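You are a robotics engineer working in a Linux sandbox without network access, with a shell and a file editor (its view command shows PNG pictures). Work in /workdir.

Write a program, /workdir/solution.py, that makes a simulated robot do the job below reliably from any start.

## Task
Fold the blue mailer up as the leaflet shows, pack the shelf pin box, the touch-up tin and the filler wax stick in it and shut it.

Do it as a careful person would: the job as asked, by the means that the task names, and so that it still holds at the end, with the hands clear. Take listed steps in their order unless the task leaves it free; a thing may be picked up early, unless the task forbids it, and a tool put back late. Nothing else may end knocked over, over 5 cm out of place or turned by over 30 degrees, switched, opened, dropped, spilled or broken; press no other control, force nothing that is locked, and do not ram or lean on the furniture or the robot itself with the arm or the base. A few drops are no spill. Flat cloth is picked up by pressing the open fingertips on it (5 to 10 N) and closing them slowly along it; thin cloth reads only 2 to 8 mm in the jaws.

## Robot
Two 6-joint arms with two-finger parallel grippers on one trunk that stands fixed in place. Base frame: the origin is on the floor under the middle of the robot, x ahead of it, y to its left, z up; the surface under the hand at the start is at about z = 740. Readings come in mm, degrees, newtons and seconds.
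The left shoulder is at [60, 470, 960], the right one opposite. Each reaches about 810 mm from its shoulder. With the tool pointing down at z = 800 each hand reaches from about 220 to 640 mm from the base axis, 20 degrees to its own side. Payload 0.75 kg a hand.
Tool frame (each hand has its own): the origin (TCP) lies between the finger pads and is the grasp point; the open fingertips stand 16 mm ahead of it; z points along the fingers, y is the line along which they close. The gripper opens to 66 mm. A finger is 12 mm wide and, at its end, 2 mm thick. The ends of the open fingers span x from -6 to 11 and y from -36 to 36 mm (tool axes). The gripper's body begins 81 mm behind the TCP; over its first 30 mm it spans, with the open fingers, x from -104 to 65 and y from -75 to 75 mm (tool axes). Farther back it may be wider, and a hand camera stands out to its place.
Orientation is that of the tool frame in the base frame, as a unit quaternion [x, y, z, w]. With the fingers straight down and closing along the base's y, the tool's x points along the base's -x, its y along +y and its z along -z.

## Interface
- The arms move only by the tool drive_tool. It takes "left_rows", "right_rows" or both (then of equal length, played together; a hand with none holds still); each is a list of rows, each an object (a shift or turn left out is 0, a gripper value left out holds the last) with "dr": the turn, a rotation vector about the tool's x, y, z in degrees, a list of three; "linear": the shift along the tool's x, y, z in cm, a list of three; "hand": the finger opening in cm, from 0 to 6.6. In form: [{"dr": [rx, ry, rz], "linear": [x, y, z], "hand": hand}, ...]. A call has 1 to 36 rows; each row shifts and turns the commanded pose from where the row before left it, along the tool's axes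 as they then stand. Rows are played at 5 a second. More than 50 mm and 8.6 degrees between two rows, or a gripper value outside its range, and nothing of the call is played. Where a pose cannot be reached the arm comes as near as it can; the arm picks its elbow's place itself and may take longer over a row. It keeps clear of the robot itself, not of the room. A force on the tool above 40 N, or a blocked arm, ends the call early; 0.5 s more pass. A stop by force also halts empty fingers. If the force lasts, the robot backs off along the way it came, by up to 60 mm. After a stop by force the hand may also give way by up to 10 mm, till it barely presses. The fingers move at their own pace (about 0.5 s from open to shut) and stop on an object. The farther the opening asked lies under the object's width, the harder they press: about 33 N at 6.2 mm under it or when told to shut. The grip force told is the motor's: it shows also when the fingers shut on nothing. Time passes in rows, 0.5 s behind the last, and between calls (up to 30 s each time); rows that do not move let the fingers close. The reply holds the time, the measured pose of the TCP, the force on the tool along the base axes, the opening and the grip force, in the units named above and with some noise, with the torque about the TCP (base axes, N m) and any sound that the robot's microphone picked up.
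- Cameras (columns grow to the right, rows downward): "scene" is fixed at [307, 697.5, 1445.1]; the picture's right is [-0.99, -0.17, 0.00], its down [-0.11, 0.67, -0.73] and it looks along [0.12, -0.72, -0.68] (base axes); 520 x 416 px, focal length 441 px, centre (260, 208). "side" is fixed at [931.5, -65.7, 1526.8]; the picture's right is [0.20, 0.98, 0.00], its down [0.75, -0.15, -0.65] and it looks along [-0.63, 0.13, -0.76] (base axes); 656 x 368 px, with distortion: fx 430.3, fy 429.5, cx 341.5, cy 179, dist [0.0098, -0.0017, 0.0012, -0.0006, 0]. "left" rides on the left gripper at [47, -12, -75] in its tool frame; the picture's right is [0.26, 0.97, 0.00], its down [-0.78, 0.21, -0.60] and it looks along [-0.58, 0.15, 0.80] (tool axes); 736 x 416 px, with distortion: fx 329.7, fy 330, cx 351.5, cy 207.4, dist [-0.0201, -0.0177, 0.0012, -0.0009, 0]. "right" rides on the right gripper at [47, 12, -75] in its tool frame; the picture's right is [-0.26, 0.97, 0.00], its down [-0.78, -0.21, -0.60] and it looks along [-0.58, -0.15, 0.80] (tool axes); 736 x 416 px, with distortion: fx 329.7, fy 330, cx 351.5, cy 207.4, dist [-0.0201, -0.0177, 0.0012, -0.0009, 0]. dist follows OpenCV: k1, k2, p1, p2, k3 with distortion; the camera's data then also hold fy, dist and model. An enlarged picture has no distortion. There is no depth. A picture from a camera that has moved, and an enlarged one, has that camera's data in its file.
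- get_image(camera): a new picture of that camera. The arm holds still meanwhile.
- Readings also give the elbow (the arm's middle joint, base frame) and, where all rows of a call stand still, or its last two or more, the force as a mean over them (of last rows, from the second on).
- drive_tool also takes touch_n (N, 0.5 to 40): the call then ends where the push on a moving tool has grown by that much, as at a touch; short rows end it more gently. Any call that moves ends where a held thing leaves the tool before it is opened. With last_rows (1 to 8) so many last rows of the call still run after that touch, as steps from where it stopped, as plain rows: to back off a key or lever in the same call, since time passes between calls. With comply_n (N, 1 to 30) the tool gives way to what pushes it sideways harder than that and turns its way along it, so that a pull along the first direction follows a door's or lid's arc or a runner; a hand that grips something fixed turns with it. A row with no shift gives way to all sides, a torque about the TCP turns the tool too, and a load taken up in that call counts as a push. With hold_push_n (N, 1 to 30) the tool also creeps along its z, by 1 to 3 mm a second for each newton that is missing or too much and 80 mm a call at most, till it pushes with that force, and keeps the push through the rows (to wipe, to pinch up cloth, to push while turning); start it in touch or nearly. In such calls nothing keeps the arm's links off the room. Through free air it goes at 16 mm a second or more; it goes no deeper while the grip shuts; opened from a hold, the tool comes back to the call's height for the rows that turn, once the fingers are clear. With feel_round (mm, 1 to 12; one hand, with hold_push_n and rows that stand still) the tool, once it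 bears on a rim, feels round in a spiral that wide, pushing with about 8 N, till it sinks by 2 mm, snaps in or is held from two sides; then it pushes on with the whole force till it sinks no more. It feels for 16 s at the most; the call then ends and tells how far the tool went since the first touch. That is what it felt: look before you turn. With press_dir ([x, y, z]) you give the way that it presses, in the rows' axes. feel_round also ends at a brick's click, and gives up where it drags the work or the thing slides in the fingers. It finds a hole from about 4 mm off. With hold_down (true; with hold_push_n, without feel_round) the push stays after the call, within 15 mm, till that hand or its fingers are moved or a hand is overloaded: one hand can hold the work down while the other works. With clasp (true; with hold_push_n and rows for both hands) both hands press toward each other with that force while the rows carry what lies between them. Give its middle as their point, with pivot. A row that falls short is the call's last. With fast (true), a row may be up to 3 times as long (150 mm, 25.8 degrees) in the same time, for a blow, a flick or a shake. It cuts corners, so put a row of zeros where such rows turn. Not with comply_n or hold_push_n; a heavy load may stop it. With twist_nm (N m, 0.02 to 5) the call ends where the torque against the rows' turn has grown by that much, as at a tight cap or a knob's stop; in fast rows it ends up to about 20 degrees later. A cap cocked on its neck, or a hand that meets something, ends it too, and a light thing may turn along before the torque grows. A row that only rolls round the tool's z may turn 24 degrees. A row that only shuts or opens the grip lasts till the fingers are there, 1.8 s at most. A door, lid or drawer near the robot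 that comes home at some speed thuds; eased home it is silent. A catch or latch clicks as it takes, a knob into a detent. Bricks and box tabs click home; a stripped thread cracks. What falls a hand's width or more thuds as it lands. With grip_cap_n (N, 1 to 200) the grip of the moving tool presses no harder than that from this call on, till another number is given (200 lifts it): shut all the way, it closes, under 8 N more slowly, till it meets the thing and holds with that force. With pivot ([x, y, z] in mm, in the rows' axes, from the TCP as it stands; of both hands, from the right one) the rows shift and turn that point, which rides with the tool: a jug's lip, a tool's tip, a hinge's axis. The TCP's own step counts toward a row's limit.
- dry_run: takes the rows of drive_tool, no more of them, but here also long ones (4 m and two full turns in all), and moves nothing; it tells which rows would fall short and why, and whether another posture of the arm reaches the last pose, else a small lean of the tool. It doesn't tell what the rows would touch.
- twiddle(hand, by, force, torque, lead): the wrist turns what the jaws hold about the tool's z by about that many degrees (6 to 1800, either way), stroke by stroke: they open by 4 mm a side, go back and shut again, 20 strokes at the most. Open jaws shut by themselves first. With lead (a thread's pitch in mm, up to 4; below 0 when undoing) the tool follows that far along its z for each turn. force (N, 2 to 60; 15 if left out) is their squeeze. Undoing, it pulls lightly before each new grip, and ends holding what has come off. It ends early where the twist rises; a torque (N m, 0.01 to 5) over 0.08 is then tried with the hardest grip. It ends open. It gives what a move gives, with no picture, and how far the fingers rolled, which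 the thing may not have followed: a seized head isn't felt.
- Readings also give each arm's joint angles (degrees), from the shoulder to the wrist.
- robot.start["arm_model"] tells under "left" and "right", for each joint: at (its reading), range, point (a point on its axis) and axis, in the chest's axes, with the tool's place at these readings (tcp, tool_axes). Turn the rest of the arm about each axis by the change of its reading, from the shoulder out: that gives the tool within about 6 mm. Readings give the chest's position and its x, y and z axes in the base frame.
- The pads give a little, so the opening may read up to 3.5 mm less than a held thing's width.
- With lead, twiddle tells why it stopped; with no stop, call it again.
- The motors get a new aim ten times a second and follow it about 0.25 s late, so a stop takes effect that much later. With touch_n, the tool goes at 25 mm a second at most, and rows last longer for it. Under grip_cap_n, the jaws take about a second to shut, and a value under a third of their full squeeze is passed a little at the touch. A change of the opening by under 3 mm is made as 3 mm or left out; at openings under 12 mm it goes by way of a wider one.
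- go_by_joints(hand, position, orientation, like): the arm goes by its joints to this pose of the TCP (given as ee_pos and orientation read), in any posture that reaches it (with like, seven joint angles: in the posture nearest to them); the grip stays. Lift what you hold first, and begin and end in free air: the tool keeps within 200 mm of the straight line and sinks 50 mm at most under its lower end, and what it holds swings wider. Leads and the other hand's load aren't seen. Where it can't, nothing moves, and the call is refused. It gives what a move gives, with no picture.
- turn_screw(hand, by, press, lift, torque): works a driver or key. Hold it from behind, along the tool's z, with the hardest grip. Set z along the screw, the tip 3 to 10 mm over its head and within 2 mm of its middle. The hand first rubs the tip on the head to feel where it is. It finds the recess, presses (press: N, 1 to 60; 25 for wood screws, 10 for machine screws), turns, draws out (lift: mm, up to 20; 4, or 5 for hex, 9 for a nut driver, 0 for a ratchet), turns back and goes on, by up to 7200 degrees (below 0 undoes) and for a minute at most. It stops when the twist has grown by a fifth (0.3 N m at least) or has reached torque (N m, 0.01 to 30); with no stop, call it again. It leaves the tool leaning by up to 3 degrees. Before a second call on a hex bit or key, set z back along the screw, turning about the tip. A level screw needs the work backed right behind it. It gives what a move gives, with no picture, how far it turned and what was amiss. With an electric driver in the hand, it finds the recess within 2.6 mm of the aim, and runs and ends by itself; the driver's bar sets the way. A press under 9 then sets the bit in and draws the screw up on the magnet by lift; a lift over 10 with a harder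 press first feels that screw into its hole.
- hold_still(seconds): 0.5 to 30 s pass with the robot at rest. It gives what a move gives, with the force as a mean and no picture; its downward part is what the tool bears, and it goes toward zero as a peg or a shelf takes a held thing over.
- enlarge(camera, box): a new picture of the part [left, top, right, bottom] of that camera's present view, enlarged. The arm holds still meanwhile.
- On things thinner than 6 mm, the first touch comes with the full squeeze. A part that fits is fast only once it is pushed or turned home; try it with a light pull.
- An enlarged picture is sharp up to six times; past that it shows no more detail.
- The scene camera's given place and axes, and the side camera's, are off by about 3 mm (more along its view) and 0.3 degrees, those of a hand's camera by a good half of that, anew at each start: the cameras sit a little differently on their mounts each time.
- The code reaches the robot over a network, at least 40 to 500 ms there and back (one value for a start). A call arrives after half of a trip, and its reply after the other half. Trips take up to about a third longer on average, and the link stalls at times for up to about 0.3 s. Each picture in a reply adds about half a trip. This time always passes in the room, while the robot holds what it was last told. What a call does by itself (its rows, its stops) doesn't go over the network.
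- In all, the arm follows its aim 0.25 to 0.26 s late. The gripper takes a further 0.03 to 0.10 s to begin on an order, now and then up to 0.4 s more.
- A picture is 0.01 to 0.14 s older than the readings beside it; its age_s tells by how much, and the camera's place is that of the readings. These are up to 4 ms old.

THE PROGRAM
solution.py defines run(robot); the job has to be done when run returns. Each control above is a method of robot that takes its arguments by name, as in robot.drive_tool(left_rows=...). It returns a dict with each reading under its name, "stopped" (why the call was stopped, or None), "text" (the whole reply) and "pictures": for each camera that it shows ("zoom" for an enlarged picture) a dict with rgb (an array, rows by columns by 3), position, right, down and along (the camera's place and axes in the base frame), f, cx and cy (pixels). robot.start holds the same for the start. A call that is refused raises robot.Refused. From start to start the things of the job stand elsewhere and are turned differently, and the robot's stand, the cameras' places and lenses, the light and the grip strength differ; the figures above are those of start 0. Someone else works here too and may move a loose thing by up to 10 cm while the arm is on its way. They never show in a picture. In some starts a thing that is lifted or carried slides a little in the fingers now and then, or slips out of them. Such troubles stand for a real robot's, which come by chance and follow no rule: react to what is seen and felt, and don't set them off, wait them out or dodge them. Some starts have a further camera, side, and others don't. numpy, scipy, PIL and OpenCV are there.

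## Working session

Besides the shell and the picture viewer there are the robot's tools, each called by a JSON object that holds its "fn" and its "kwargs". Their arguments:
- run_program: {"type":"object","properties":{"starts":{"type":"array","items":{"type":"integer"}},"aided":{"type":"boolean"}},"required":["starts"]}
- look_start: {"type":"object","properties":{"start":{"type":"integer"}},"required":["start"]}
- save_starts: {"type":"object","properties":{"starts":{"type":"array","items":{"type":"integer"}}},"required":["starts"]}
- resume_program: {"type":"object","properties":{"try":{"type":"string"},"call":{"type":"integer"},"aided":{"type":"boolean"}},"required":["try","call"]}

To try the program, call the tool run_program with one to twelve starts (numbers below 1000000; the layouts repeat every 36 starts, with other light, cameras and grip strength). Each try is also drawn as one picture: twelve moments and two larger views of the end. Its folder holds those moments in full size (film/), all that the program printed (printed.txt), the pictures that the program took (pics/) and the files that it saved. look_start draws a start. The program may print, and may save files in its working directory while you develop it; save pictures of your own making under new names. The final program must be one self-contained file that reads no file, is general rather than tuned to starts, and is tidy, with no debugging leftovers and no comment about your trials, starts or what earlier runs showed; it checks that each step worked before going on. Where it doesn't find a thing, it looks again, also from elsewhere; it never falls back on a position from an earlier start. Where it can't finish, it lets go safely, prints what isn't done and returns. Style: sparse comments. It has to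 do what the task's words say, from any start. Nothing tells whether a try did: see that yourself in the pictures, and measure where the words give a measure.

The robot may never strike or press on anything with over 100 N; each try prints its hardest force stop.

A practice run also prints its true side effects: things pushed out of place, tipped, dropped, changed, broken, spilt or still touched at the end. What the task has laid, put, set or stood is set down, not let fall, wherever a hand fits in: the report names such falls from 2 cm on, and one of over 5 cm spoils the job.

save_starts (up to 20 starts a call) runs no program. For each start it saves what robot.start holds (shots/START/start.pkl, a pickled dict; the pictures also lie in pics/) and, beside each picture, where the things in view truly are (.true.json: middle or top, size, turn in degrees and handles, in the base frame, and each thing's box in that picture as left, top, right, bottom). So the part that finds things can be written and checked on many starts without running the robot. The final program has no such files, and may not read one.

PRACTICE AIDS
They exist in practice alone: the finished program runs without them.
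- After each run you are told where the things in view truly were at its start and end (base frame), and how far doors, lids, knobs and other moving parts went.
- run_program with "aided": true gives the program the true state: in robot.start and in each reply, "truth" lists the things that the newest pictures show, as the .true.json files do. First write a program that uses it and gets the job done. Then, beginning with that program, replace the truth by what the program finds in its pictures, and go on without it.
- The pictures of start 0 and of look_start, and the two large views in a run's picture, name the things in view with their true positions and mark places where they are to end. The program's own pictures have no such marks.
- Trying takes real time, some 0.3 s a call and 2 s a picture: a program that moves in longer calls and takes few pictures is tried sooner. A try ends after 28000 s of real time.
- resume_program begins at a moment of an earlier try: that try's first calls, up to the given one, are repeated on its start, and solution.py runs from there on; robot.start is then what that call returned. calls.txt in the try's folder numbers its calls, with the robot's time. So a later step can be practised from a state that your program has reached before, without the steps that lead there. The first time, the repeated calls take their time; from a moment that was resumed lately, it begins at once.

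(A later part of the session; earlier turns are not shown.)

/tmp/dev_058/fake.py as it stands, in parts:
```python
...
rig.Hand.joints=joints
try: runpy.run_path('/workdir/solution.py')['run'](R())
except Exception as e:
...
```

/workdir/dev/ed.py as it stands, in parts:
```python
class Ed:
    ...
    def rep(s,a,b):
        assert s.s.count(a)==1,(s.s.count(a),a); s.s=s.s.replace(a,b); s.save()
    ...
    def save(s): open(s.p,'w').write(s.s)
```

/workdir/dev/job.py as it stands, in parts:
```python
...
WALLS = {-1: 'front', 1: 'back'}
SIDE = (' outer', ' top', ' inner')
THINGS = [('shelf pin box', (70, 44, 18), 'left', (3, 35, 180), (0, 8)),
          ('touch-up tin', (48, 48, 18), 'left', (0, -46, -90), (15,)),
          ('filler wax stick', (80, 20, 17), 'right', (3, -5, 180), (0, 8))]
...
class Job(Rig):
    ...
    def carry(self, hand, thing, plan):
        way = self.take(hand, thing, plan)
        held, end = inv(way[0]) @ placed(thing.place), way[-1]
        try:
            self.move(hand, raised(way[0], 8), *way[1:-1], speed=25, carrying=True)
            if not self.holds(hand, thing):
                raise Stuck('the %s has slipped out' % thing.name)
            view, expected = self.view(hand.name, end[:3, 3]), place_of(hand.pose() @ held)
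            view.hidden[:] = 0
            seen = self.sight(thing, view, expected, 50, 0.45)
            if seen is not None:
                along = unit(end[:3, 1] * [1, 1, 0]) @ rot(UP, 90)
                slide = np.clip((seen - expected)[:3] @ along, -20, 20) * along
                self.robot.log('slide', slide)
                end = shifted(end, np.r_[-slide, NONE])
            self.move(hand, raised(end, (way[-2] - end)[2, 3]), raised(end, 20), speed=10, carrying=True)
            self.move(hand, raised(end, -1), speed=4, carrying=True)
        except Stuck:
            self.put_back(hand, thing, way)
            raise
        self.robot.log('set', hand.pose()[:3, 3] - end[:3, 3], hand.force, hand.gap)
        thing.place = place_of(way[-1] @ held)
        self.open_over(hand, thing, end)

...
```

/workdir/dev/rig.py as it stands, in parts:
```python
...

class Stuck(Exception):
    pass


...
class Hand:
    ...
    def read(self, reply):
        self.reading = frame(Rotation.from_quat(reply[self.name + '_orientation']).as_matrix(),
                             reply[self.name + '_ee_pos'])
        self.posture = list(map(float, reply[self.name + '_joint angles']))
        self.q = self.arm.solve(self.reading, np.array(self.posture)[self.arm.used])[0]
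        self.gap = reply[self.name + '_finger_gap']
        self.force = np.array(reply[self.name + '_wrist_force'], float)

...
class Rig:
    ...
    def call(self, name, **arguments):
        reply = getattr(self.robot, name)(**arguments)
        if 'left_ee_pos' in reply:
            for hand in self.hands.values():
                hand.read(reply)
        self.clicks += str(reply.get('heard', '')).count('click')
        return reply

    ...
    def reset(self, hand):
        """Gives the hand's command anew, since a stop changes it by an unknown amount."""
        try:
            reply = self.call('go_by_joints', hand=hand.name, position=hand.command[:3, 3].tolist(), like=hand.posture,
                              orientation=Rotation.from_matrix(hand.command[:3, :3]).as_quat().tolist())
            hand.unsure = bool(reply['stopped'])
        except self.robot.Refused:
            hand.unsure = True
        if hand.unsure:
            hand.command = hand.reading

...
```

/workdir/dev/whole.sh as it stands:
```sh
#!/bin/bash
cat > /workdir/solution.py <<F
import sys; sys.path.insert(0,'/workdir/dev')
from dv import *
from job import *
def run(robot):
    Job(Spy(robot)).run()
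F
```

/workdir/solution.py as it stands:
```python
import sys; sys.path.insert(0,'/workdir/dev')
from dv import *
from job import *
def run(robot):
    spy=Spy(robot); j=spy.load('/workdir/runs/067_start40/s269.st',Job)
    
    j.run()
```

```bash
cd /workdir; sed -n 741,1030p dev/job.py; cat dev/dv.py dev/ed.py dev/b.sh
```

```text
                    P = hand.pose(hand.aim)
            self.reset(hand)
            self.park(hand)

    # ------------------------------------------------------------ making room

    def slide_path(self, turning=True):
        goal = self.box + 1.08 * (HOME - self.box) * (1, 1, 1, turning)
        via = vec(min(self.box[0], 340) if abs(self.box[3]) > 5 else goal[0], *goal[1:])
        return [*np.linspace(self.box, via, 7), goal]

    def in_the_way(self, thing):
        """Whether the thing lies where the blank will slide or the hands will work."""
        u, v, _ = apply(inv(placed(HOME)), thing.corners()).T
        for u0, u1, v0, v1 in ((-140, 65, -345, 345), (65, 240, -165, 275), (240, 300, -100, 100)):
            if u.max() > u0 and u.min() < u1 and v.max() > v0 and v.min() < v1:
                return True
        flat = np.vstack(BLANK.grid)
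        swept = np.vstack([apply(placed(p), flat) for p in self.slide_path()])
        x, y, _ = abs(apply(inv(placed(thing.place)), swept)).T
        return bool(np.any((x < thing.length / 2 + 22) & (y < thing.width / 2 + 22)))

    def make_room(self):
        for thing in self.things:
            if thing.place is None or self.in_the_way(thing):
                self.carry(self.find(thing), thing, self.way_aside)
                self.find(thing)
                self.release()

    def fingertip_path(self, hand, path, spots):
        for (u, v), tilt, turn in product(spots, (8, 16, 24, 32, 40), (0, -35, -70)):
            points = [apply(placed(p), [u, v * hand.sign, 3]) for p in path]
            poses = [tip_at(lean(hand.bearing(p) + turn * hand.sign, tilt), p, (8, 0, 16)) for p in points]
            if min(p[0] for p in points) > 265 and hand.reaches(raised(poses[0], 60), *poses):
                if self.clear(raised(poses[0], 12), 4, margin=9):
                    return poses

    def slide(self):
        """Slides the flat blank under the fingertips to where both hands reach all of it."""
        paths = {hand: self.fingertip_path(hand, self.slide_path(), ((-5, 130), (85, 112), (165, 100), (0, 190)))
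                 for hand in self.hands.values()}
        if not all(paths.values()):
            hand = self.left if self.box[1] > 0 else self.right
            paths = {hand: self.fingertip_path(hand, self.slide_path(False), ((45, 0), (45, 60), (100, 60)))}
            if not paths[hand]:
                raise Stuck('the blank is out of reach')
        for hand, poses in paths.items():
            self.swing(hand, raised(poses[0], 60), 4)
            self.move(hand, raised(poses[0], 10))
            self.move(hand, poses[0], poses[0], push=[NONE, -9 * UP], speed=4)
        tracks = {hand: [] for hand in paths}
        for hand, poses in paths.items():
            q = hand.aim
            for k, (A, B) in enumerate(zip(poses, poses[1:])):
                m = max(strides(p[k], p[k + 1], 9, 3) for p in paths.values())
                way = (B - A)[:3, 3] / max(norm((B - A)[:3, 3]), 1)
                for t in np.arange(1, m + 1) / m:
                    q = hand.joints(blend(A, B, t), q)
                    tracks[hand].append((q, 3.5 * way - 9 * UP, 4))
            tracks[hand].append((q, -9 * UP, 4))
        self.play(tracks)
        self.box = HOME.copy() if len(paths) > 1 else vec(*HOME[:3], self.box[3])
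        self.release()

    def carry_tray(self, hand):
        self.swing(hand, self.astride(hand, 110), 30)
        self.move(hand, self.astride(hand, 38), speed=15)
        self.move(hand, *[self.astride(hand, 38)] * 4, grip=0, grip_cap_n=200)
        self.box = HOME.copy()
        self.move(hand, *[self.astride(hand, 38)] * 2, speed=8)
        self.move(hand, *[self.astride(hand, w) for w in (38, 38, 38, 110)], grip=26)

    def release(self):
        """Lifts the hands that press on the box and parks both."""
        for hand in self.hands.values():
            if norm(hand.push):
                self.ease(hand, 110)
        for hand in self.hands.values():
            self.park(hand)

    def centre(self):
        """Brings the box back to where both hands reach all of it."""
        for _ in range(4):
            x, y, _, yaw = self.box - HOME
            if -6 < x < 10 and abs(y) < 9 and abs(yaw) < 3.5:
                return
            sides = [self.angle(name + ' outer') for name in HANDS]
            if self.locked:
                self.carry_tray(self.hands[self.locked[0]])
            elif max(sides) < 10:
                self.make_room()
                self.slide()
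            else:
                return
            self.release()
            self.look()

    # ------------------------------------------------------------ the steps, each with its check

    def again(self, name):
        """How often this has been tried before."""
        self.tried[name] += 1
        return self.tried[name] - 1

    def bent(self, name, least, slack):
        return self.angle(name) > least - slack * self.tried[name]

    def prepare(self):
        for thing in self.things:
            self.find(thing)
        self.make_room()

    def prepared(self):
        return all(thing.place is not None and not self.in_the_way(thing) for thing in self.things)

    def front_wall(self):
        if self.angle('front') < 8:
            self.expect({'front': 15})
            self.crack_front(min(14 + 2 * self.again('crack front'), 19))
        else:
            self.expect({'front': 92, 'left front ear': -20, 'right front ear': -20})
            self.hold_floor(self.right, 62, -50, lean(90, 35))
            self.push_front(min(156 + 5 * self.again('front'), 163))

    def back_wall(self):
        if self.angle('back') < 20 and self.angle('left wing') < 9:
            self.expect({'left wing': 20, 'back': 0, 'lid': 0})
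            return self.crack_wing(min(13 + 1.5 * self.again('crack wing'), 17))
        self.hold_floor(self.right, -22, -10, lean(180, 0))
        if self.angle('back') < 28:
            self.expect({'back': 44, 'lid': 1, 'left wing': 20})
            self.lift_lid()
            self.park(self.left)
            self.look()
        if self.angle('back') > 24:
            self.expect({'back': 92, 'lid': -52, 'left wing': 15, 'left back ear': -20, 'right back ear': -20})
            self.fold_back(min(156 + 5 * self.again('back'), 163))

    def open_ears(self, hand):
        names = {end: '%s %s ear' % (hand.name, wall) for end, wall in WALLS.items()}
        return {end: name for end, name in names.items() if not self.bent(name, 80, 3)}

    def ears(self, hand):
        ears = self.open_ears(hand)
        self.expect({**{wall: self.angle(wall) - 6 for wall in WALLS.values()}, **dict.fromkeys(ears.values(), 90)})
        self.hold_floor(self.other(hand), -15, -40 * hand.sign, lean(180, 0), grip=36)
        for end, name in ears.items():
            self.fold_ear(hand, end, min(150 + 6 * self.again(name), 162))

    def side(self, hand):
        return vec(*[self.angle(hand.name + part) for part in SIDE])

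    def side_locked(self, hand):
        """A side wall is locked when it stands square and its tabs have clicked; it is then taken as fixed."""
        outer, top, inner = self.side(hand)
        looks_so = abs(top - 90) < 10 and abs(inner - 90) < 10 and self.tried[hand.name + ' tabs'] > 2
        if abs(outer - 90) > 9 or not (self.clicks >= 2 or looks_so):
            return False
        self.locked.append(hand.name)
        self.settled += [BLANK.index[hand.name + part] for part in SIDE + (' front ear', ' back ear')]
        self.angles[self.settled], self.clicks = 90, 0
        return True

    def side_wall(self, hand):
        holder, names = self.other(hand), [hand.name + part for part in SIDE]
        self.hold_box(holder)
        if not self.locked and self.angle(names[0]) < 25:
            leaning = {end: wall for end, wall in WALLS.items() if self.angle(wall) < 85 - 2 * self.tried[end]}
            for end, wall in leaning.items():
                self.again(end)
                self.expect({wall: 86, '%s %s ear' % (hand.name, wall): 90})
                self.right_wall(hand, end)
            if leaning:
                return
        if self.side(hand) @ (2, 1, 1) < 7:
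            self.expect(dict(zip(names, (0, 10, 0))))
            self.crack_side(hand, min(8 + 1.5 * self.again(names[1]), 13))
            self.park(hand)
            self.look()
        if self.side(hand) @ (2, 1, 1) < 7:
            return
        self.expect({**dict.fromkeys(names, 90), 'front': 89, 'back': 89})
        if self.side(hand)[0] < 75 or sum(self.side(hand)) < 240:
            self.clicks = 0
            self.roll_side(hand)
        else:
            self.swing(hand, self.astride(hand, 110, 84), 40)
            self.move(hand, self.astride(hand, 12, 84), speed=10)
        self.again(hand.name + ' tabs')
        self.seat_tabs(hand)
        self.ease(holder, 110)
        self.park(holder)
        self.press_rim(hand)

    def tuck(self):
        self.expect({'tuck': 59, 'lid': self.angle('lid')})
        self.hold_middle(self.left)
        self.bend_tuck(self.right, 108 + 6 * self.again('tuck'))

    def wing(self, hand):
        name = hand.name + ' wing'
        self.hold_middle(self.other(hand))
        if self.angle(name) < 35:
            self.expect({name: 56, 'lid': self.angle('lid')})
            self.bend_wing(hand)
            self.park(hand)
            self.look()
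        if self.angle(name) >= 35:
            self.expect({name: 90, 'lid': self.angle('lid')})
            self.squeeze_wing(hand, min(154 + 5 * self.again(name), 165))

    def inside(self, thing):
        u, v, _ = apply(inv(self.origin()), thing.place[:3])
        return abs(u) < 50 and abs(v) < 82

    def packed(self, thing):
        if thing.place is not None and self.inside(thing):
            hand, middle = self.hands[thing.side], vec(*self.at(0, thing.berth[1], 3), 0)
            thing.place = self.sight(thing, self.peer(hand, middle[:3]), middle, 70, 0.35)
        return thing.place is not None and self.inside(thing)

    def pack(self, thing):
        hand = self.find(thing)
        if hand.name == thing.side and self.way_in(hand, thing):
            self.carry(hand, thing, self.way_in)
        else:
            self.carry(hand, thing, self.way_aside)

    def shut(self):
        self.expect({'lid': 90, 'tuck': 90, 'left wing': 90, 'right wing': 90})
        if self.angle('lid') < 68:
            self.hold_rim(self.right)
            self.close_lid(self.left)
        else:
            self.swing(self.left, raised(self.lid_pose(self.left, 180, 78, 0, OPEN)[0], 70), OPEN)
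            self.press_lid(self.left)

    def is_shut(self):
        return self.lid_home and self.angle('lid') > 82 and self.angle('tuck') > 70

    def plan(self):
        """The steps in their order: what each is called, its check, and what is done while the check fails."""
        steps = [('finding the mailer', lambda: self.surveyed, self.locate),
                 ('making room', self.prepared, self.prepare),
                 ('folding up the front wall', partial(self.bent, 'front', 88, 4), self.front_wall),
                 ('folding up the back wall', partial(self.bent, 'back', 88, 4), self.back_wall)]
        steps += [('folding in the %s ears' % name, lambda hand=hand: not self.open_ears(hand), partial(self.ears, hand))
                  for name, hand in self.hands.items()]
        steps += [('locking the %s side wall' % name, partial(self.side_locked, hand), partial(self.side_wall, hand))
                  for name, hand in self.hands.items()]
        steps += [('bending the tuck', partial(self.bent, 'tuck', 50, 1), self.tuck)]
        steps += [('bending the %s wing' % name, partial(self.bent, name + ' wing', 86.5, 1), partial(self.wing, hand))
                  for name, hand in reversed(self.hands.items())]
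        steps += [('packing the ' + thing.name, partial(self.packed, thing), partial(self.pack, thing))
                  for thing in self.things]
        return steps + [('shutting the lid', self.is_shut, self.shut)]

    def finish(self, check, work):
        """Repeats a step's work, with a look after each try, till its check holds."""
        for left in range(self.limit, -1, -1):
            self.checkpoint()
            try:
                if check():
                    return True
                if not left:
                    break
                if self.done > 1:
                    self.centre()
                work()
                self.release()
            except Stuck as why:
                self.robot.log('STUCK', why)
                self.let_go()
            if self.surveyed:
                self.look()
        return False

    def run(self):
        plan = self.plan()
        while self.done < len(plan):
            self.robot.log('==', plan[self.done][0])
            if not self.finish(*plan[self.done][1:]):
                print('Not done:', ', '.join(name for name, *_ in plan[self.done:]))
                break
            self.done += 1
        self.release()
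import pickle, os, time
from PIL import Image
from rig import *
import fitcam
np.set_printoptions(precision=1,suppress=True,linewidth=200)
KEY=lambda n:{'front wall':'front','back wall':'back','tuck flap':'tuck'}.get(n,n.replace(' wall top',' top').replace(' wall','').replace('lid wing','wing'))
SH=[''.join(w[0] for w in n.split()) if ' ' in n else n for n in BLANK.names]
class Spy:
    def __init__(s,robot):
        s.r=robot; s.start=robot.start; s.Refused=robot.Refused; s.n=0; s.truth={}; s.fresh=set(); s.k=0; s.out=open('log.txt','a'); s.note(robot.start); s.t=0
    def note(s,r):
        if r.get('truth'):
            s.fresh=set()
            for t in r['truth']: k=KEY(t['name'].replace('blue mailer ','')); s.truth[k]=t; s.fresh.add(k)
    def log(s,*a): print(s.n,*a,file=s.out,flush=True)
    def __getattr__(s,f):
        def call(**kw):
            s.n+=1
            try: r=getattr(s.r,f)(**kw)
            except Exception as e: s.log('REFUSED',f,str(e)[:300]); raise
            s.note(r); s.t=r.get('t',s.t)
            ex={k:v for k,v in r.items() if not any(x in k for x in ('ee_pos','orientation','force','torque','finger_gap','joint','elbow','chest','pictures','truth','text','stopped','taken','times;','stops so far')) and k!='t'}
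            if ex or r['stopped']: s.log('NOTE',f,r['stopped'],ex)
            return r
        return call
    def state(s):
        m=s.truth.get('blue mailer')
        if not m: return ''
        return f"T {m['centre'][0]:.0f},{m['centre'][1]:.0f},{m['yaw']+90:.0f} "+(f"tilt{m['tilt']} " if m['tilt'] else '')+' '.join(f"{h}={s.truth[n]['now']:.0f}{'' if n in s.fresh else '?'}" for h,n in zip(SH,BLANK.names) if n in s.fresh and abs(s.truth[n]['now'])>2 and abs(s.truth[n]['now']-90)>2)
    def save(s,name,obj):
        r=obj.robot; obj.robot=None
        if obj.done:
            for v in obj.cameras.values(): v.rgb=v.blue=v.hue=v.slope=v.hidden=None
        pickle.dump((obj.__dict__,s.n,s.truth),open(name+'.st','wb')); obj.robot=r
    def load(s,path,cls):
        d,s.n,s.truth=pickle.load(open(path,'rb')); o=cls.__new__(cls); o.__dict__.update(dict(clicks=0,locked=[],settled=[],surveyed=True,lid_home=False)); o.__dict__.update(d); o.robot=s; return o
    def img(s,rgb,name):
        s.k+=1; Image.fromarray(np.asarray(rgb).astype(np.uint8)).save(f'p{s.k:03d}_{s.n}_{name}.png')
def angs(a): return ' '.join(f'{h}={x:.0f}' for h,x in zip(SH,a) if abs(x)>0.7)
def true_box(j):
    m=j.robot.truth['blue mailer']; return vec(m['centre'][0],m['centre'][1],740,m['yaw']+90)
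def snap(j,name='z',cams=None,r=130,c=(30,0,50)):
    for cam in cams or j.fixed:
        v=j.view(cam,j.at(*c)+cuboid(-r,r,-r,r,-r/2,r/2))
        if v: j.robot.img(v.rgb,name+'_'+cam)
def where(j,h,tip):
    return apply(inv(j.origin()),apply(h.pose(),tip))
FAKE=[]
def true_angles(j):
    return np.array([j.robot.truth[n]['now'] if n in j.robot.truth else 0. for n in BLANK.names])
import job
job.Job.snap=lambda j,*a,**k: None if FAKE else snap(j,*a,**k)
job.Job.limit=6
def _checkpoint(j):
    if not FAKE and getattr(j.robot,'last',None)!=j.robot.n: j.robot.last=j.robot.n; j.robot.save(f's{j.robot.n}',j)
job.Job.checkpoint=_checkpoint
def _looked(j,views,fit,expected):
    s=j.robot; s.k+=1; txt=''
    if 'blue mailer' in s.truth:
        tb=true_box(j); ta=true_angles(j); e=j.box-tb
        txt=f'err {e[[0,1,3]]} '+' '.join(f"!{h}:{t:.0f}" for h,n,a,t in zip(SH,BLANK.names,j.angles,ta) if n in s.fresh and abs(a-t)>3.5)
    s.log('LOOK',f'v{s.k}',j.box[[0,1,3]],f'{fit.share:.2f}',' '.join(f'{SH[i]}={j.angles[i]:.0f}' for i in sorted(expected)),txt)
    pickle.dump(dict(box=j.box,angles=j.angles,expected=expected,truth=dict(s.truth),fresh=set(s.fresh),views=[pack_view(v) for v in views]),open(f'v{s.k:03d}.pkl','wb'))
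job.Job.looked=_looked
def _seen(j,view,thing,score,place):
    if view is None or FAKE: return
    t=j.robot.truth.get(thing.name); s=j.robot; e=''
    if t and place is not None: e=f"err {place[:2]-t['centre'][:2]} {(place[3]-t['yaw']+90)%180-90 if thing.length!=thing.width else 0:.0f}"+('' if thing.name in s.fresh else '?')
    s.k+=1; s.log('see',f'i{s.k}',thing.name[:5],view.name,round(float(score),2),place if place is None else place[[0,1,3]].round(),e)
    pickle.dump(dict(thing=thing.name,truth=t,place=place,views=[pack_view(view)]),open(f'i{s.k:03d}.pkl','wb'))
job.Job.seen=_seen
def pack_view(v): return dict(name=v.name,pose=v.pose,f=v.f,centre=v.centre,dist=v.dist,rgb=v.rgb.astype(np.uint8),hidden=v.hidden)
def unpack_view(d):
    v=View(dict(right=[1,0,0],down=[0,1,0],along=[0,0,1],position=[0,0,0],f=1,cx=0,cy=0,rgb=d['rgb'][:8,:8]))
    v.__dict__.update(d); v.rgb=d['rgb'].astype(np.float32); v.size=vec(*v.rgb.shape[1::-1])
    red,green,blue=np.moveaxis(v.rgb,2,0); v.blue=blue-red; v.hue=v.blue/(red+green+blue+30); v.slope=np.gradient(v.blue)[::-1]
    return v
class Ed:
    def __init__(s,p): s.p='/workdir/dev/'+p; s.s=open(s.p).read()
    def rep(s,a,b):
        assert s.s.count(a)==1,(s.s.count(a),a); s.s=s.s.replace(a,b); s.save()
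    def between(s,a,b,new):
        assert s.s.count(a)==1,(s.s.count(a),a)
        i=s.s.index(a); k=s.s.index(b,i); s.s=s.s[:i]+new+s.s[k:]; s.save()
    def save(s): open(s.p,'w').write(s.s)
#!/bin/bash
# brief log
for d in /workdir/runs/$1*; do echo "#### $(basename $d)"; grep -E "==|LOOK|STUCK|NOTE|OFF|REFUSED|shut" $d/log.txt | sed -E 's/ (lfe|lbe|rfe|rbe|lo|lt|li|ro|rt|ri|front|back)=(88|89|90|91)\??//g; s/ tilt0//; s/\.0([],])/\1/g; s/err \[[^]]*\]//; s/ +/ /g; s/NOTE drive_tool//' | grep -v "None {.heard.: .click" | grep -v "stops so far" | cut -c1-${2:-130} | tr '\n' '|' | sed 's/|\([0-9]* ==\)/\n\1/g'; echo; tail -3 $d/printed.txt | cut -c1-200; done
```

```bash
cd /workdir; cat > dev/build.py <<'E'
"""Builds the self-contained solution.py from the dev sources."""
import re, sys, ast
head = '''"""Folds the blue mailer up, packs the three things in it and shuts it."""
import re
from collections import Counter
from functools import partial
from itertools import product

import cv2
import numpy as np
from scipy.ndimage import gaussian_filter, map_coordinates
from scipy.spatial import ConvexHull
from scipy.spatial.transform import Rotation
'''
out = head
for name in ('core', 'rig', 'things', 'job'):
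    lines = []
    for l in open(f'/workdir/dev/{name}.py').read().split('\n'):
        if re.match(r'(import|from) ', l): continue
        if re.search(r'self\.robot\.log\(|self\.seen\(|self\.looked\(|self\.checkpoint\(|self\.snap\(|#DEV', l): continue
        lines.append(l.replace('except Stuck as why:', 'except Stuck:'))
    out += '\n\n' + '\n'.join(lines).strip('\n') + '\n'
out = out.replace('Rotation\n\n\ninv', 'Rotation\n\ninv')
ast.parse(out)
open(sys.argv[1] if len(sys.argv) > 1 else '/workdir/solution.py', 'w').write(out)
print(len(out.split('\n')), 'lines; longest', max(map(len, out.split('\n'))))
E
cat > /tmp/e.py <<'E'
import sys; sys.path.insert(0,'/workdir/dev')
from ed import Ed
e=Ed('job.py')
e.rep("SIDE = (' outer', ' top', ' inner')\n","SIDE = (' outer', ' top', ' inner')\nTRIES = 7\n")
e.rep("range(self.limit, -1, -1)","range(TRIES, -1, -1)")
e.s+='''

def run(robot):
    Job(robot).run()
'''
e.save()
e=Ed('rig.py')
e.rep('''class Stuck(Exception):
    pass
''','''class Stuck(Exception):
    """A move or a check has not gone as it should."""
''')
e.rep('''        reply = getattr(self.robot, name)(**arguments)
''','''        try:
            reply = getattr(self.robot, name)(**arguments)
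        except self.robot.Refused as refusal:
            raise Stuck(refusal)
''')
e.rep('''        except self.robot.Refused:
            hand.unsure = True''','''        except Stuck:
            hand.unsure = True''')
E
python3 /tmp/e.py; python3 dev/build.py; python3 -m pyflakes solution.py 2>&1 | head; cat dev/fake.py | head -60
```

```text
1824 lines; longest 129
python3.13: No module named pyflakes
"""kinematic dry run of the whole plan: python3 dev/fake.py [state] [x y yaw]"""
import sys,os,runpy,traceback; sys.path.insert(0,'/workdir/dev'); os.makedirs('/tmp/fk',exist_ok=True); os.chdir('/tmp/fk')
import rig,job,dv,lay
from job import *
ext={}
PN=['f+','f-','rail','body','block','cam','wrist','fore','upper','foot']
worst={}
def sep(A,B):
    n=np.vstack([A[1],-B[1],unit(B[0].mean(0)-A[0].mean(0))])
    return ((B[0]@n.T).min(0)-(A[0]@n.T).max(0)).max()
def hull(X): return X,ConvexHull(X).equations[:,:3]
BH=hull(BENCH)
def check(j,h,air):
    A=[hull(X) for X in h.parts()[:8]]; B=[hull(X) for X in j.other(h).parts()[:8]]
    st=[f for f in traceback.extract_stack() if f.filename.endswith('job.py')]
    key=' '.join(f'{f.name}:{f.lineno}' for f in st[-2:])
    def note(d,what,lim):
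        k=key,what.split('/')[1] if what.split('/')[1] in ('bench','table','card') else ''
        if d<lim and d<worst.get(k,(1e9,))[0]: worst[k]=(round(d),h.name,what)
    pts=np.vstack([apply(M,X) for M,X in zip(BLANK.frames(j.box,j.angles),BLANK.grid)]) if air else None
    for a,X in zip(PN,A):
        note(sep(X,BH),a+'/bench',12)
        if a[0]!='f' or a=='fore': note(X[0][:,2].min()-740,a+'/table',10)
        if air: e=ConvexHull(X[0]).equations; note((pts@e[:,:3].T+e[:,3]).max(1).min(),a+'/card',10)
        for b,Y in zip(PN,B):
            if norm(X[0].mean(0)-Y[0].mean(0))<350: note(sep(X,Y),a+'/'+b,12)
def play(self,tracks,**o):
    air=any(f.name=='swing' for f in traceback.extract_stack())
    if air and any(f.name=='park' for f in traceback.extract_stack()): keep=self.angles.copy(); look(self,True)
    else: keep=self.angles
    for h,steps in tracks.items():
        for q,p,g in steps:
            e=ext.setdefault(h.name,[q.copy(),q.copy(),0]); e[0]=np.minimum(e[0],q); e[1]=np.maximum(e[1],q); e[2]=max(e[2],abs(q-h.aim).max())
            h.command=h.lead(q,p); h.q=q; h.grip=g; h.gap=max(g,8)
            check(self,h,air)
    self.angles=keep; self.clicks=2
    return {'stopped':None,'text':''}
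def look(j,keep=False):
    for i,a in j.expected.items(): j.angles[i]=a
    if not keep: j.expected={}
rig.Rig.play=play; rig.Rig.call=lambda *a,**k:{'stopped':None,'text':''}
class V: hidden=np.zeros(3)
rig.Rig.view=lambda *a:V; Job.look=look; Job.sight=lambda j,t,v,p,*a:p; Job.holds=lambda *a:True
Job.set_crease=lambda j,h,pose,push,goal,r: j.move(h,pose(goal+4))
def let_go(j): traceback.print_exc(-4); raise SystemExit
Job.let_go=let_go
dv.Spy.log=lambda *a:None; dv.FAKE.append(1)
class R: start=lay.start(2); Refused=Exception
j=Job(dv.Spy(R)); T=lay.truth(2)
for h in j.hands.values(): h.q=h.aim=h.joints(rest_pose(h)); h.command=rest_pose(h)
j.box=HOME.copy()
if len(sys.argv)>3: j.box[[0,1,3]]=[float(a) for a in sys.argv[-3:]]
for t in j.things: t.place=vec(*T[t.name]['centre'][:2],740,T[t.name]['yaw'])
j.done=1; j.surveyed=True
try: j.run()
finally:
    for k,e in ext.items(): print(k,e[0].round(),e[1].round(),'step',round(e[2],1))
    for k,v in worst.items(): print('CLOSE',k[0],v)
```

{"fn": "run_program", "kwargs": {"starts": [43], "aided": false}}

```text
start 43: the program ran to its end; ended at 901 s after 361 calls; force stops 0; side effects: none; picture: runs/069_start43/film.png
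truly, at the start (base frame, mm): blue mailer middle [367.0, 38.0, 741.0], turned -122.0 degrees; shelf pin box middle [310.0, 360.0, 749.0], turned -59.0 degrees; blue mailer inside top [370.0, 36.0, 743.0], turned -122.0 degrees; touch-up tin middle [424.0, 390.0, 749.0], turned -99.0 degrees; filler wax stick middle [446.0, -242.0, 748.0], turned 19.0 degrees; blue mailer right back ear middle [378.0, -102.0, 741.0], turned to 0.0 degrees (shut 90.0, open 0.0); blue mailer right outer wall middle [302.0, -67.0, 741.0], turned to -0.0 degrees (shut 90.0, open 0.0); blue mailer right wall top middle [284.0, -96.0, 741.0], turned to 0.0 degrees (shut 90.0, open 0.0); blue mailer right inner wall middle [267.0, -125.0, 741.0], turned to 0.0 degrees (shut 90.0, open 0.0); blue mailer back wall middle [439.0, -6.0, 741.0], turned to -0.0 degrees (shut 90.0, open 0.0); blue mailer right front ear middle [236.0, -15.0, 741.0], turned to -0.0 degrees (shut 90.0, open 0.0); blue mailer left front ear middle [355.0, 179.0, 741.0], turned to -0.0 degrees (shut 90.0, open 0.0); blue mailer right lid wing middle [455.0, -138.0, 741.0], turned to 0.0 degrees (shut 90.0, open 0.0); blue mailer front wall middle [295.0, 82.0, 741.0], turned to 0.0 degrees (shut 90.0, open 0.0); blue mailer lid middle [510.0, -49.0, 741.0], turned to -0.0 degrees (shut 90.0, open 0.0); blue mailer left wall top middle [449.0, 173.0, 741.0], turned to 0.0 degrees (shut 90.0, open 0.0)
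truly, at the end (base frame, mm): blue mailer middle [358.0, 1.0, 741.0], turned -92.0 degrees; shelf pin box middle [428.0, 489.0, 749.0], turned -60.0 degrees; blue mailer inside top [362.0, 1.0, 743.0], turned -92.0 degrees; touch-up tin middle [424.0, 390.0, 749.0], turned -99.0 degrees; filler wax stick middle [427.0, -424.0, 748.0], turned 19.0 degrees; blue mailer right lid wing middle [468.0, -108.0, 824.0], turned to 0.1 degrees (shut 90.0, open 0.0); blue mailer left lid wing middle [473.0, 100.0, 830.0], turned to 16.6 degrees (shut 90.0, open 0.0); blue mailer right inner wall middle [350.0, -190.0, 742.0], turned to -0.0 degrees (shut 90.0, open 0.0); blue mailer right front ear middle [282.0, -106.0, 768.0], turned to -30.3 degrees (shut 90.0, open 0.0); blue mailer left front ear middle [325.0, 99.0, 775.0], turned to 74.0 degrees (shut 90.0, open 0.0); blue mailer left inner wall middle [366.0, 192.0, 742.0], turned to -0.0 degrees (shut 90.0, open 0.0); blue mailer right wall top middle [351.0, -157.0, 742.0], turned to 0.2 degrees (shut 90.0, open 0.0); blue mailer left wall top middle [364.0, 159.0, 742.0], turned to 0.1 degrees (shut 90.0, open 0.0); blue mailer left back ear middle [398.0, 90.0, 775.0], turned to 88.2 degrees (shut 90.0, open 0.0); blue mailer right back ear middle [424.0, -113.0, 768.0], turned to -28.6 degrees (shut 90.0, open 0.0); blue mailer right outer wall middle [353.0, -123.0, 742.0], turned to 0.1 degrees (shut 90.0, open 0.0)
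truly, parts that move: blue mailer right back ear turns from 90 (shut) to 0 (open) degrees: 0 at the start, -29 to 0.1 on the way, -28.6 at the end; blue mailer right outer wall turns from 90 (shut) to 0 (open) degrees: -0 at the start, -0 to 0.1 on the way, 0.1 at the end; blue mailer right wall top turns from 90 (shut) to 0 (open) degrees: 0 at the start, 0 to 0.3 on the way, 0.2 at the end; blue mailer right inner wall turns from 90 (shut) to 0 (open) degrees: 0 at the start, 0 to 0 on the way, -0 at the end; blue mailer back wall turns from 90 (shut) to 0 (open) degrees: -0 at the start, -0 to 156.3 on the way, 77.8 at the end; blue mailer right front ear turns from 90 (shut) to 0 (open) degrees: -0 at the start, -56.6 to -0 on the way, -30.3 at the end; blue mailer left front ear turns from 90 (shut) to 0 (open) degrees: -0 at the start, -56.6 to 153.4 on the way, 74 at the end; blue mailer right lid wing turns from 90 (shut) to 0 (open) degrees: 0 at the start, 0 to 0.1 on the way, 0.1 at the end
Not done: folding in the right ears, locking the left side wall, locking the right side wall, bending the tuck, bending the right wing, bending the left wing, packing the shelf pin box, packing the touch-up tin, packing the filler wax stick, shutting the lid
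```

```bash
cd /workdir; cp solution.py dev/fallback1.py; tail -60 runs/069_start43/calls.txt | cut -c1-150
```

```text
302 766.3 s go_by_joints
303 770.0 s drive_tool
304 774.0 s drive_tool
305 774.8 s go_by_joints
306 779.2 s drive_tool
307 779.4 s enlarge
308 779.8 s enlarge
309 780.1 s enlarge
310 780.4 s enlarge
311 789.6 s drive_tool
312 791.5 s drive_tool
313 793.5 s drive_tool
314 799.3 s drive_tool
315 800.4 s drive_tool
316 801.3 s go_by_joints
317 802.2 s go_by_joints
318 805.9 s drive_tool
319 806.8 s go_by_joints
320 810.7 s drive_tool
321 814.6 s drive_tool
322 815.5 s go_by_joints
323 819.8 s drive_tool
324 820.0 s enlarge
325 820.3 s enlarge
326 820.6 s enlarge
327 820.9 s enlarge
328 830.1 s drive_tool
329 832.0 s drive_tool
330 833.9 s drive_tool
331 839.7 s drive_tool
332 840.6 s drive_tool
333 841.5 s go_by_joints
334 842.5 s go_by_joints
335 846.2 s drive_tool
336 847.1 s go_by_joints
337 850.6 s drive_tool
338 854.6 s drive_tool
339 855.4 s go_by_joints
340 859.8 s drive_tool
341 860.0 s enlarge
342 860.3 s enlarge
343 860.6 s enlarge
344 860.9 s enlarge
345 870.1 s drive_tool
346 872.0 s drive_tool
347 873.9 s drive_tool
348 879.6 s drive_tool
349 880.6 s drive_tool
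350 881.5 s go_by_joints
351 882.4 s go_by_joints
352 886.1 s drive_tool
353 887.0 s go_by_joints
354 890.5 s drive_tool
355 894.5 s drive_tool
356 895.4 s go_by_joints
357 899.7 s drive_tool
358 899.9 s enlarge
359 900.2 s enlarge
360 900.5 s enlarge
361 900.8 s enlarge
```

View /workdir/runs/069_start43/film.png

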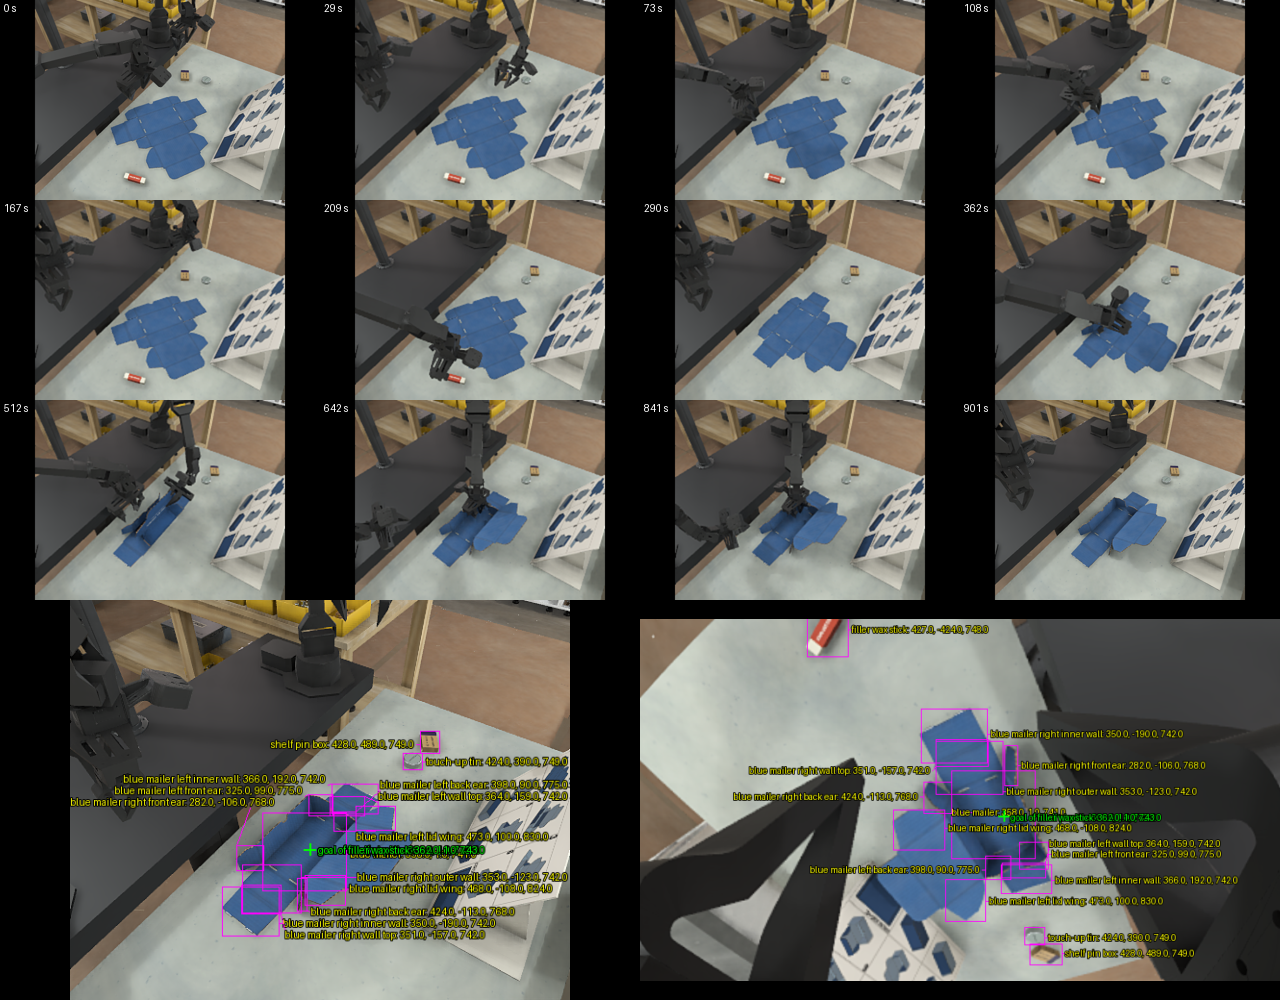

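```bash
cd /workdir; ls runs/069_start43; cat runs/069_start43/printed.txt | head; dev/whole.sh; sed -i 's/^job.Job.limit=6$/job.TRIES=4/' dev/dv.py; cat solution.py
```

```text
calls.txt
film
film.png
pics
printed.txt
solution.py
Not done: folding in the right ears, locking the left side wall, locking the right side wall, bending the tuck, bending the right wing, bending the left wing, packing the shelf pin box, packing the touch-up tin, packing the filler wax stick, shutting the lid
import sys; sys.path.insert(0,'/workdir/dev')
from dv import *
from job import *
def run(robot):
    Job(Spy(robot)).run()
```

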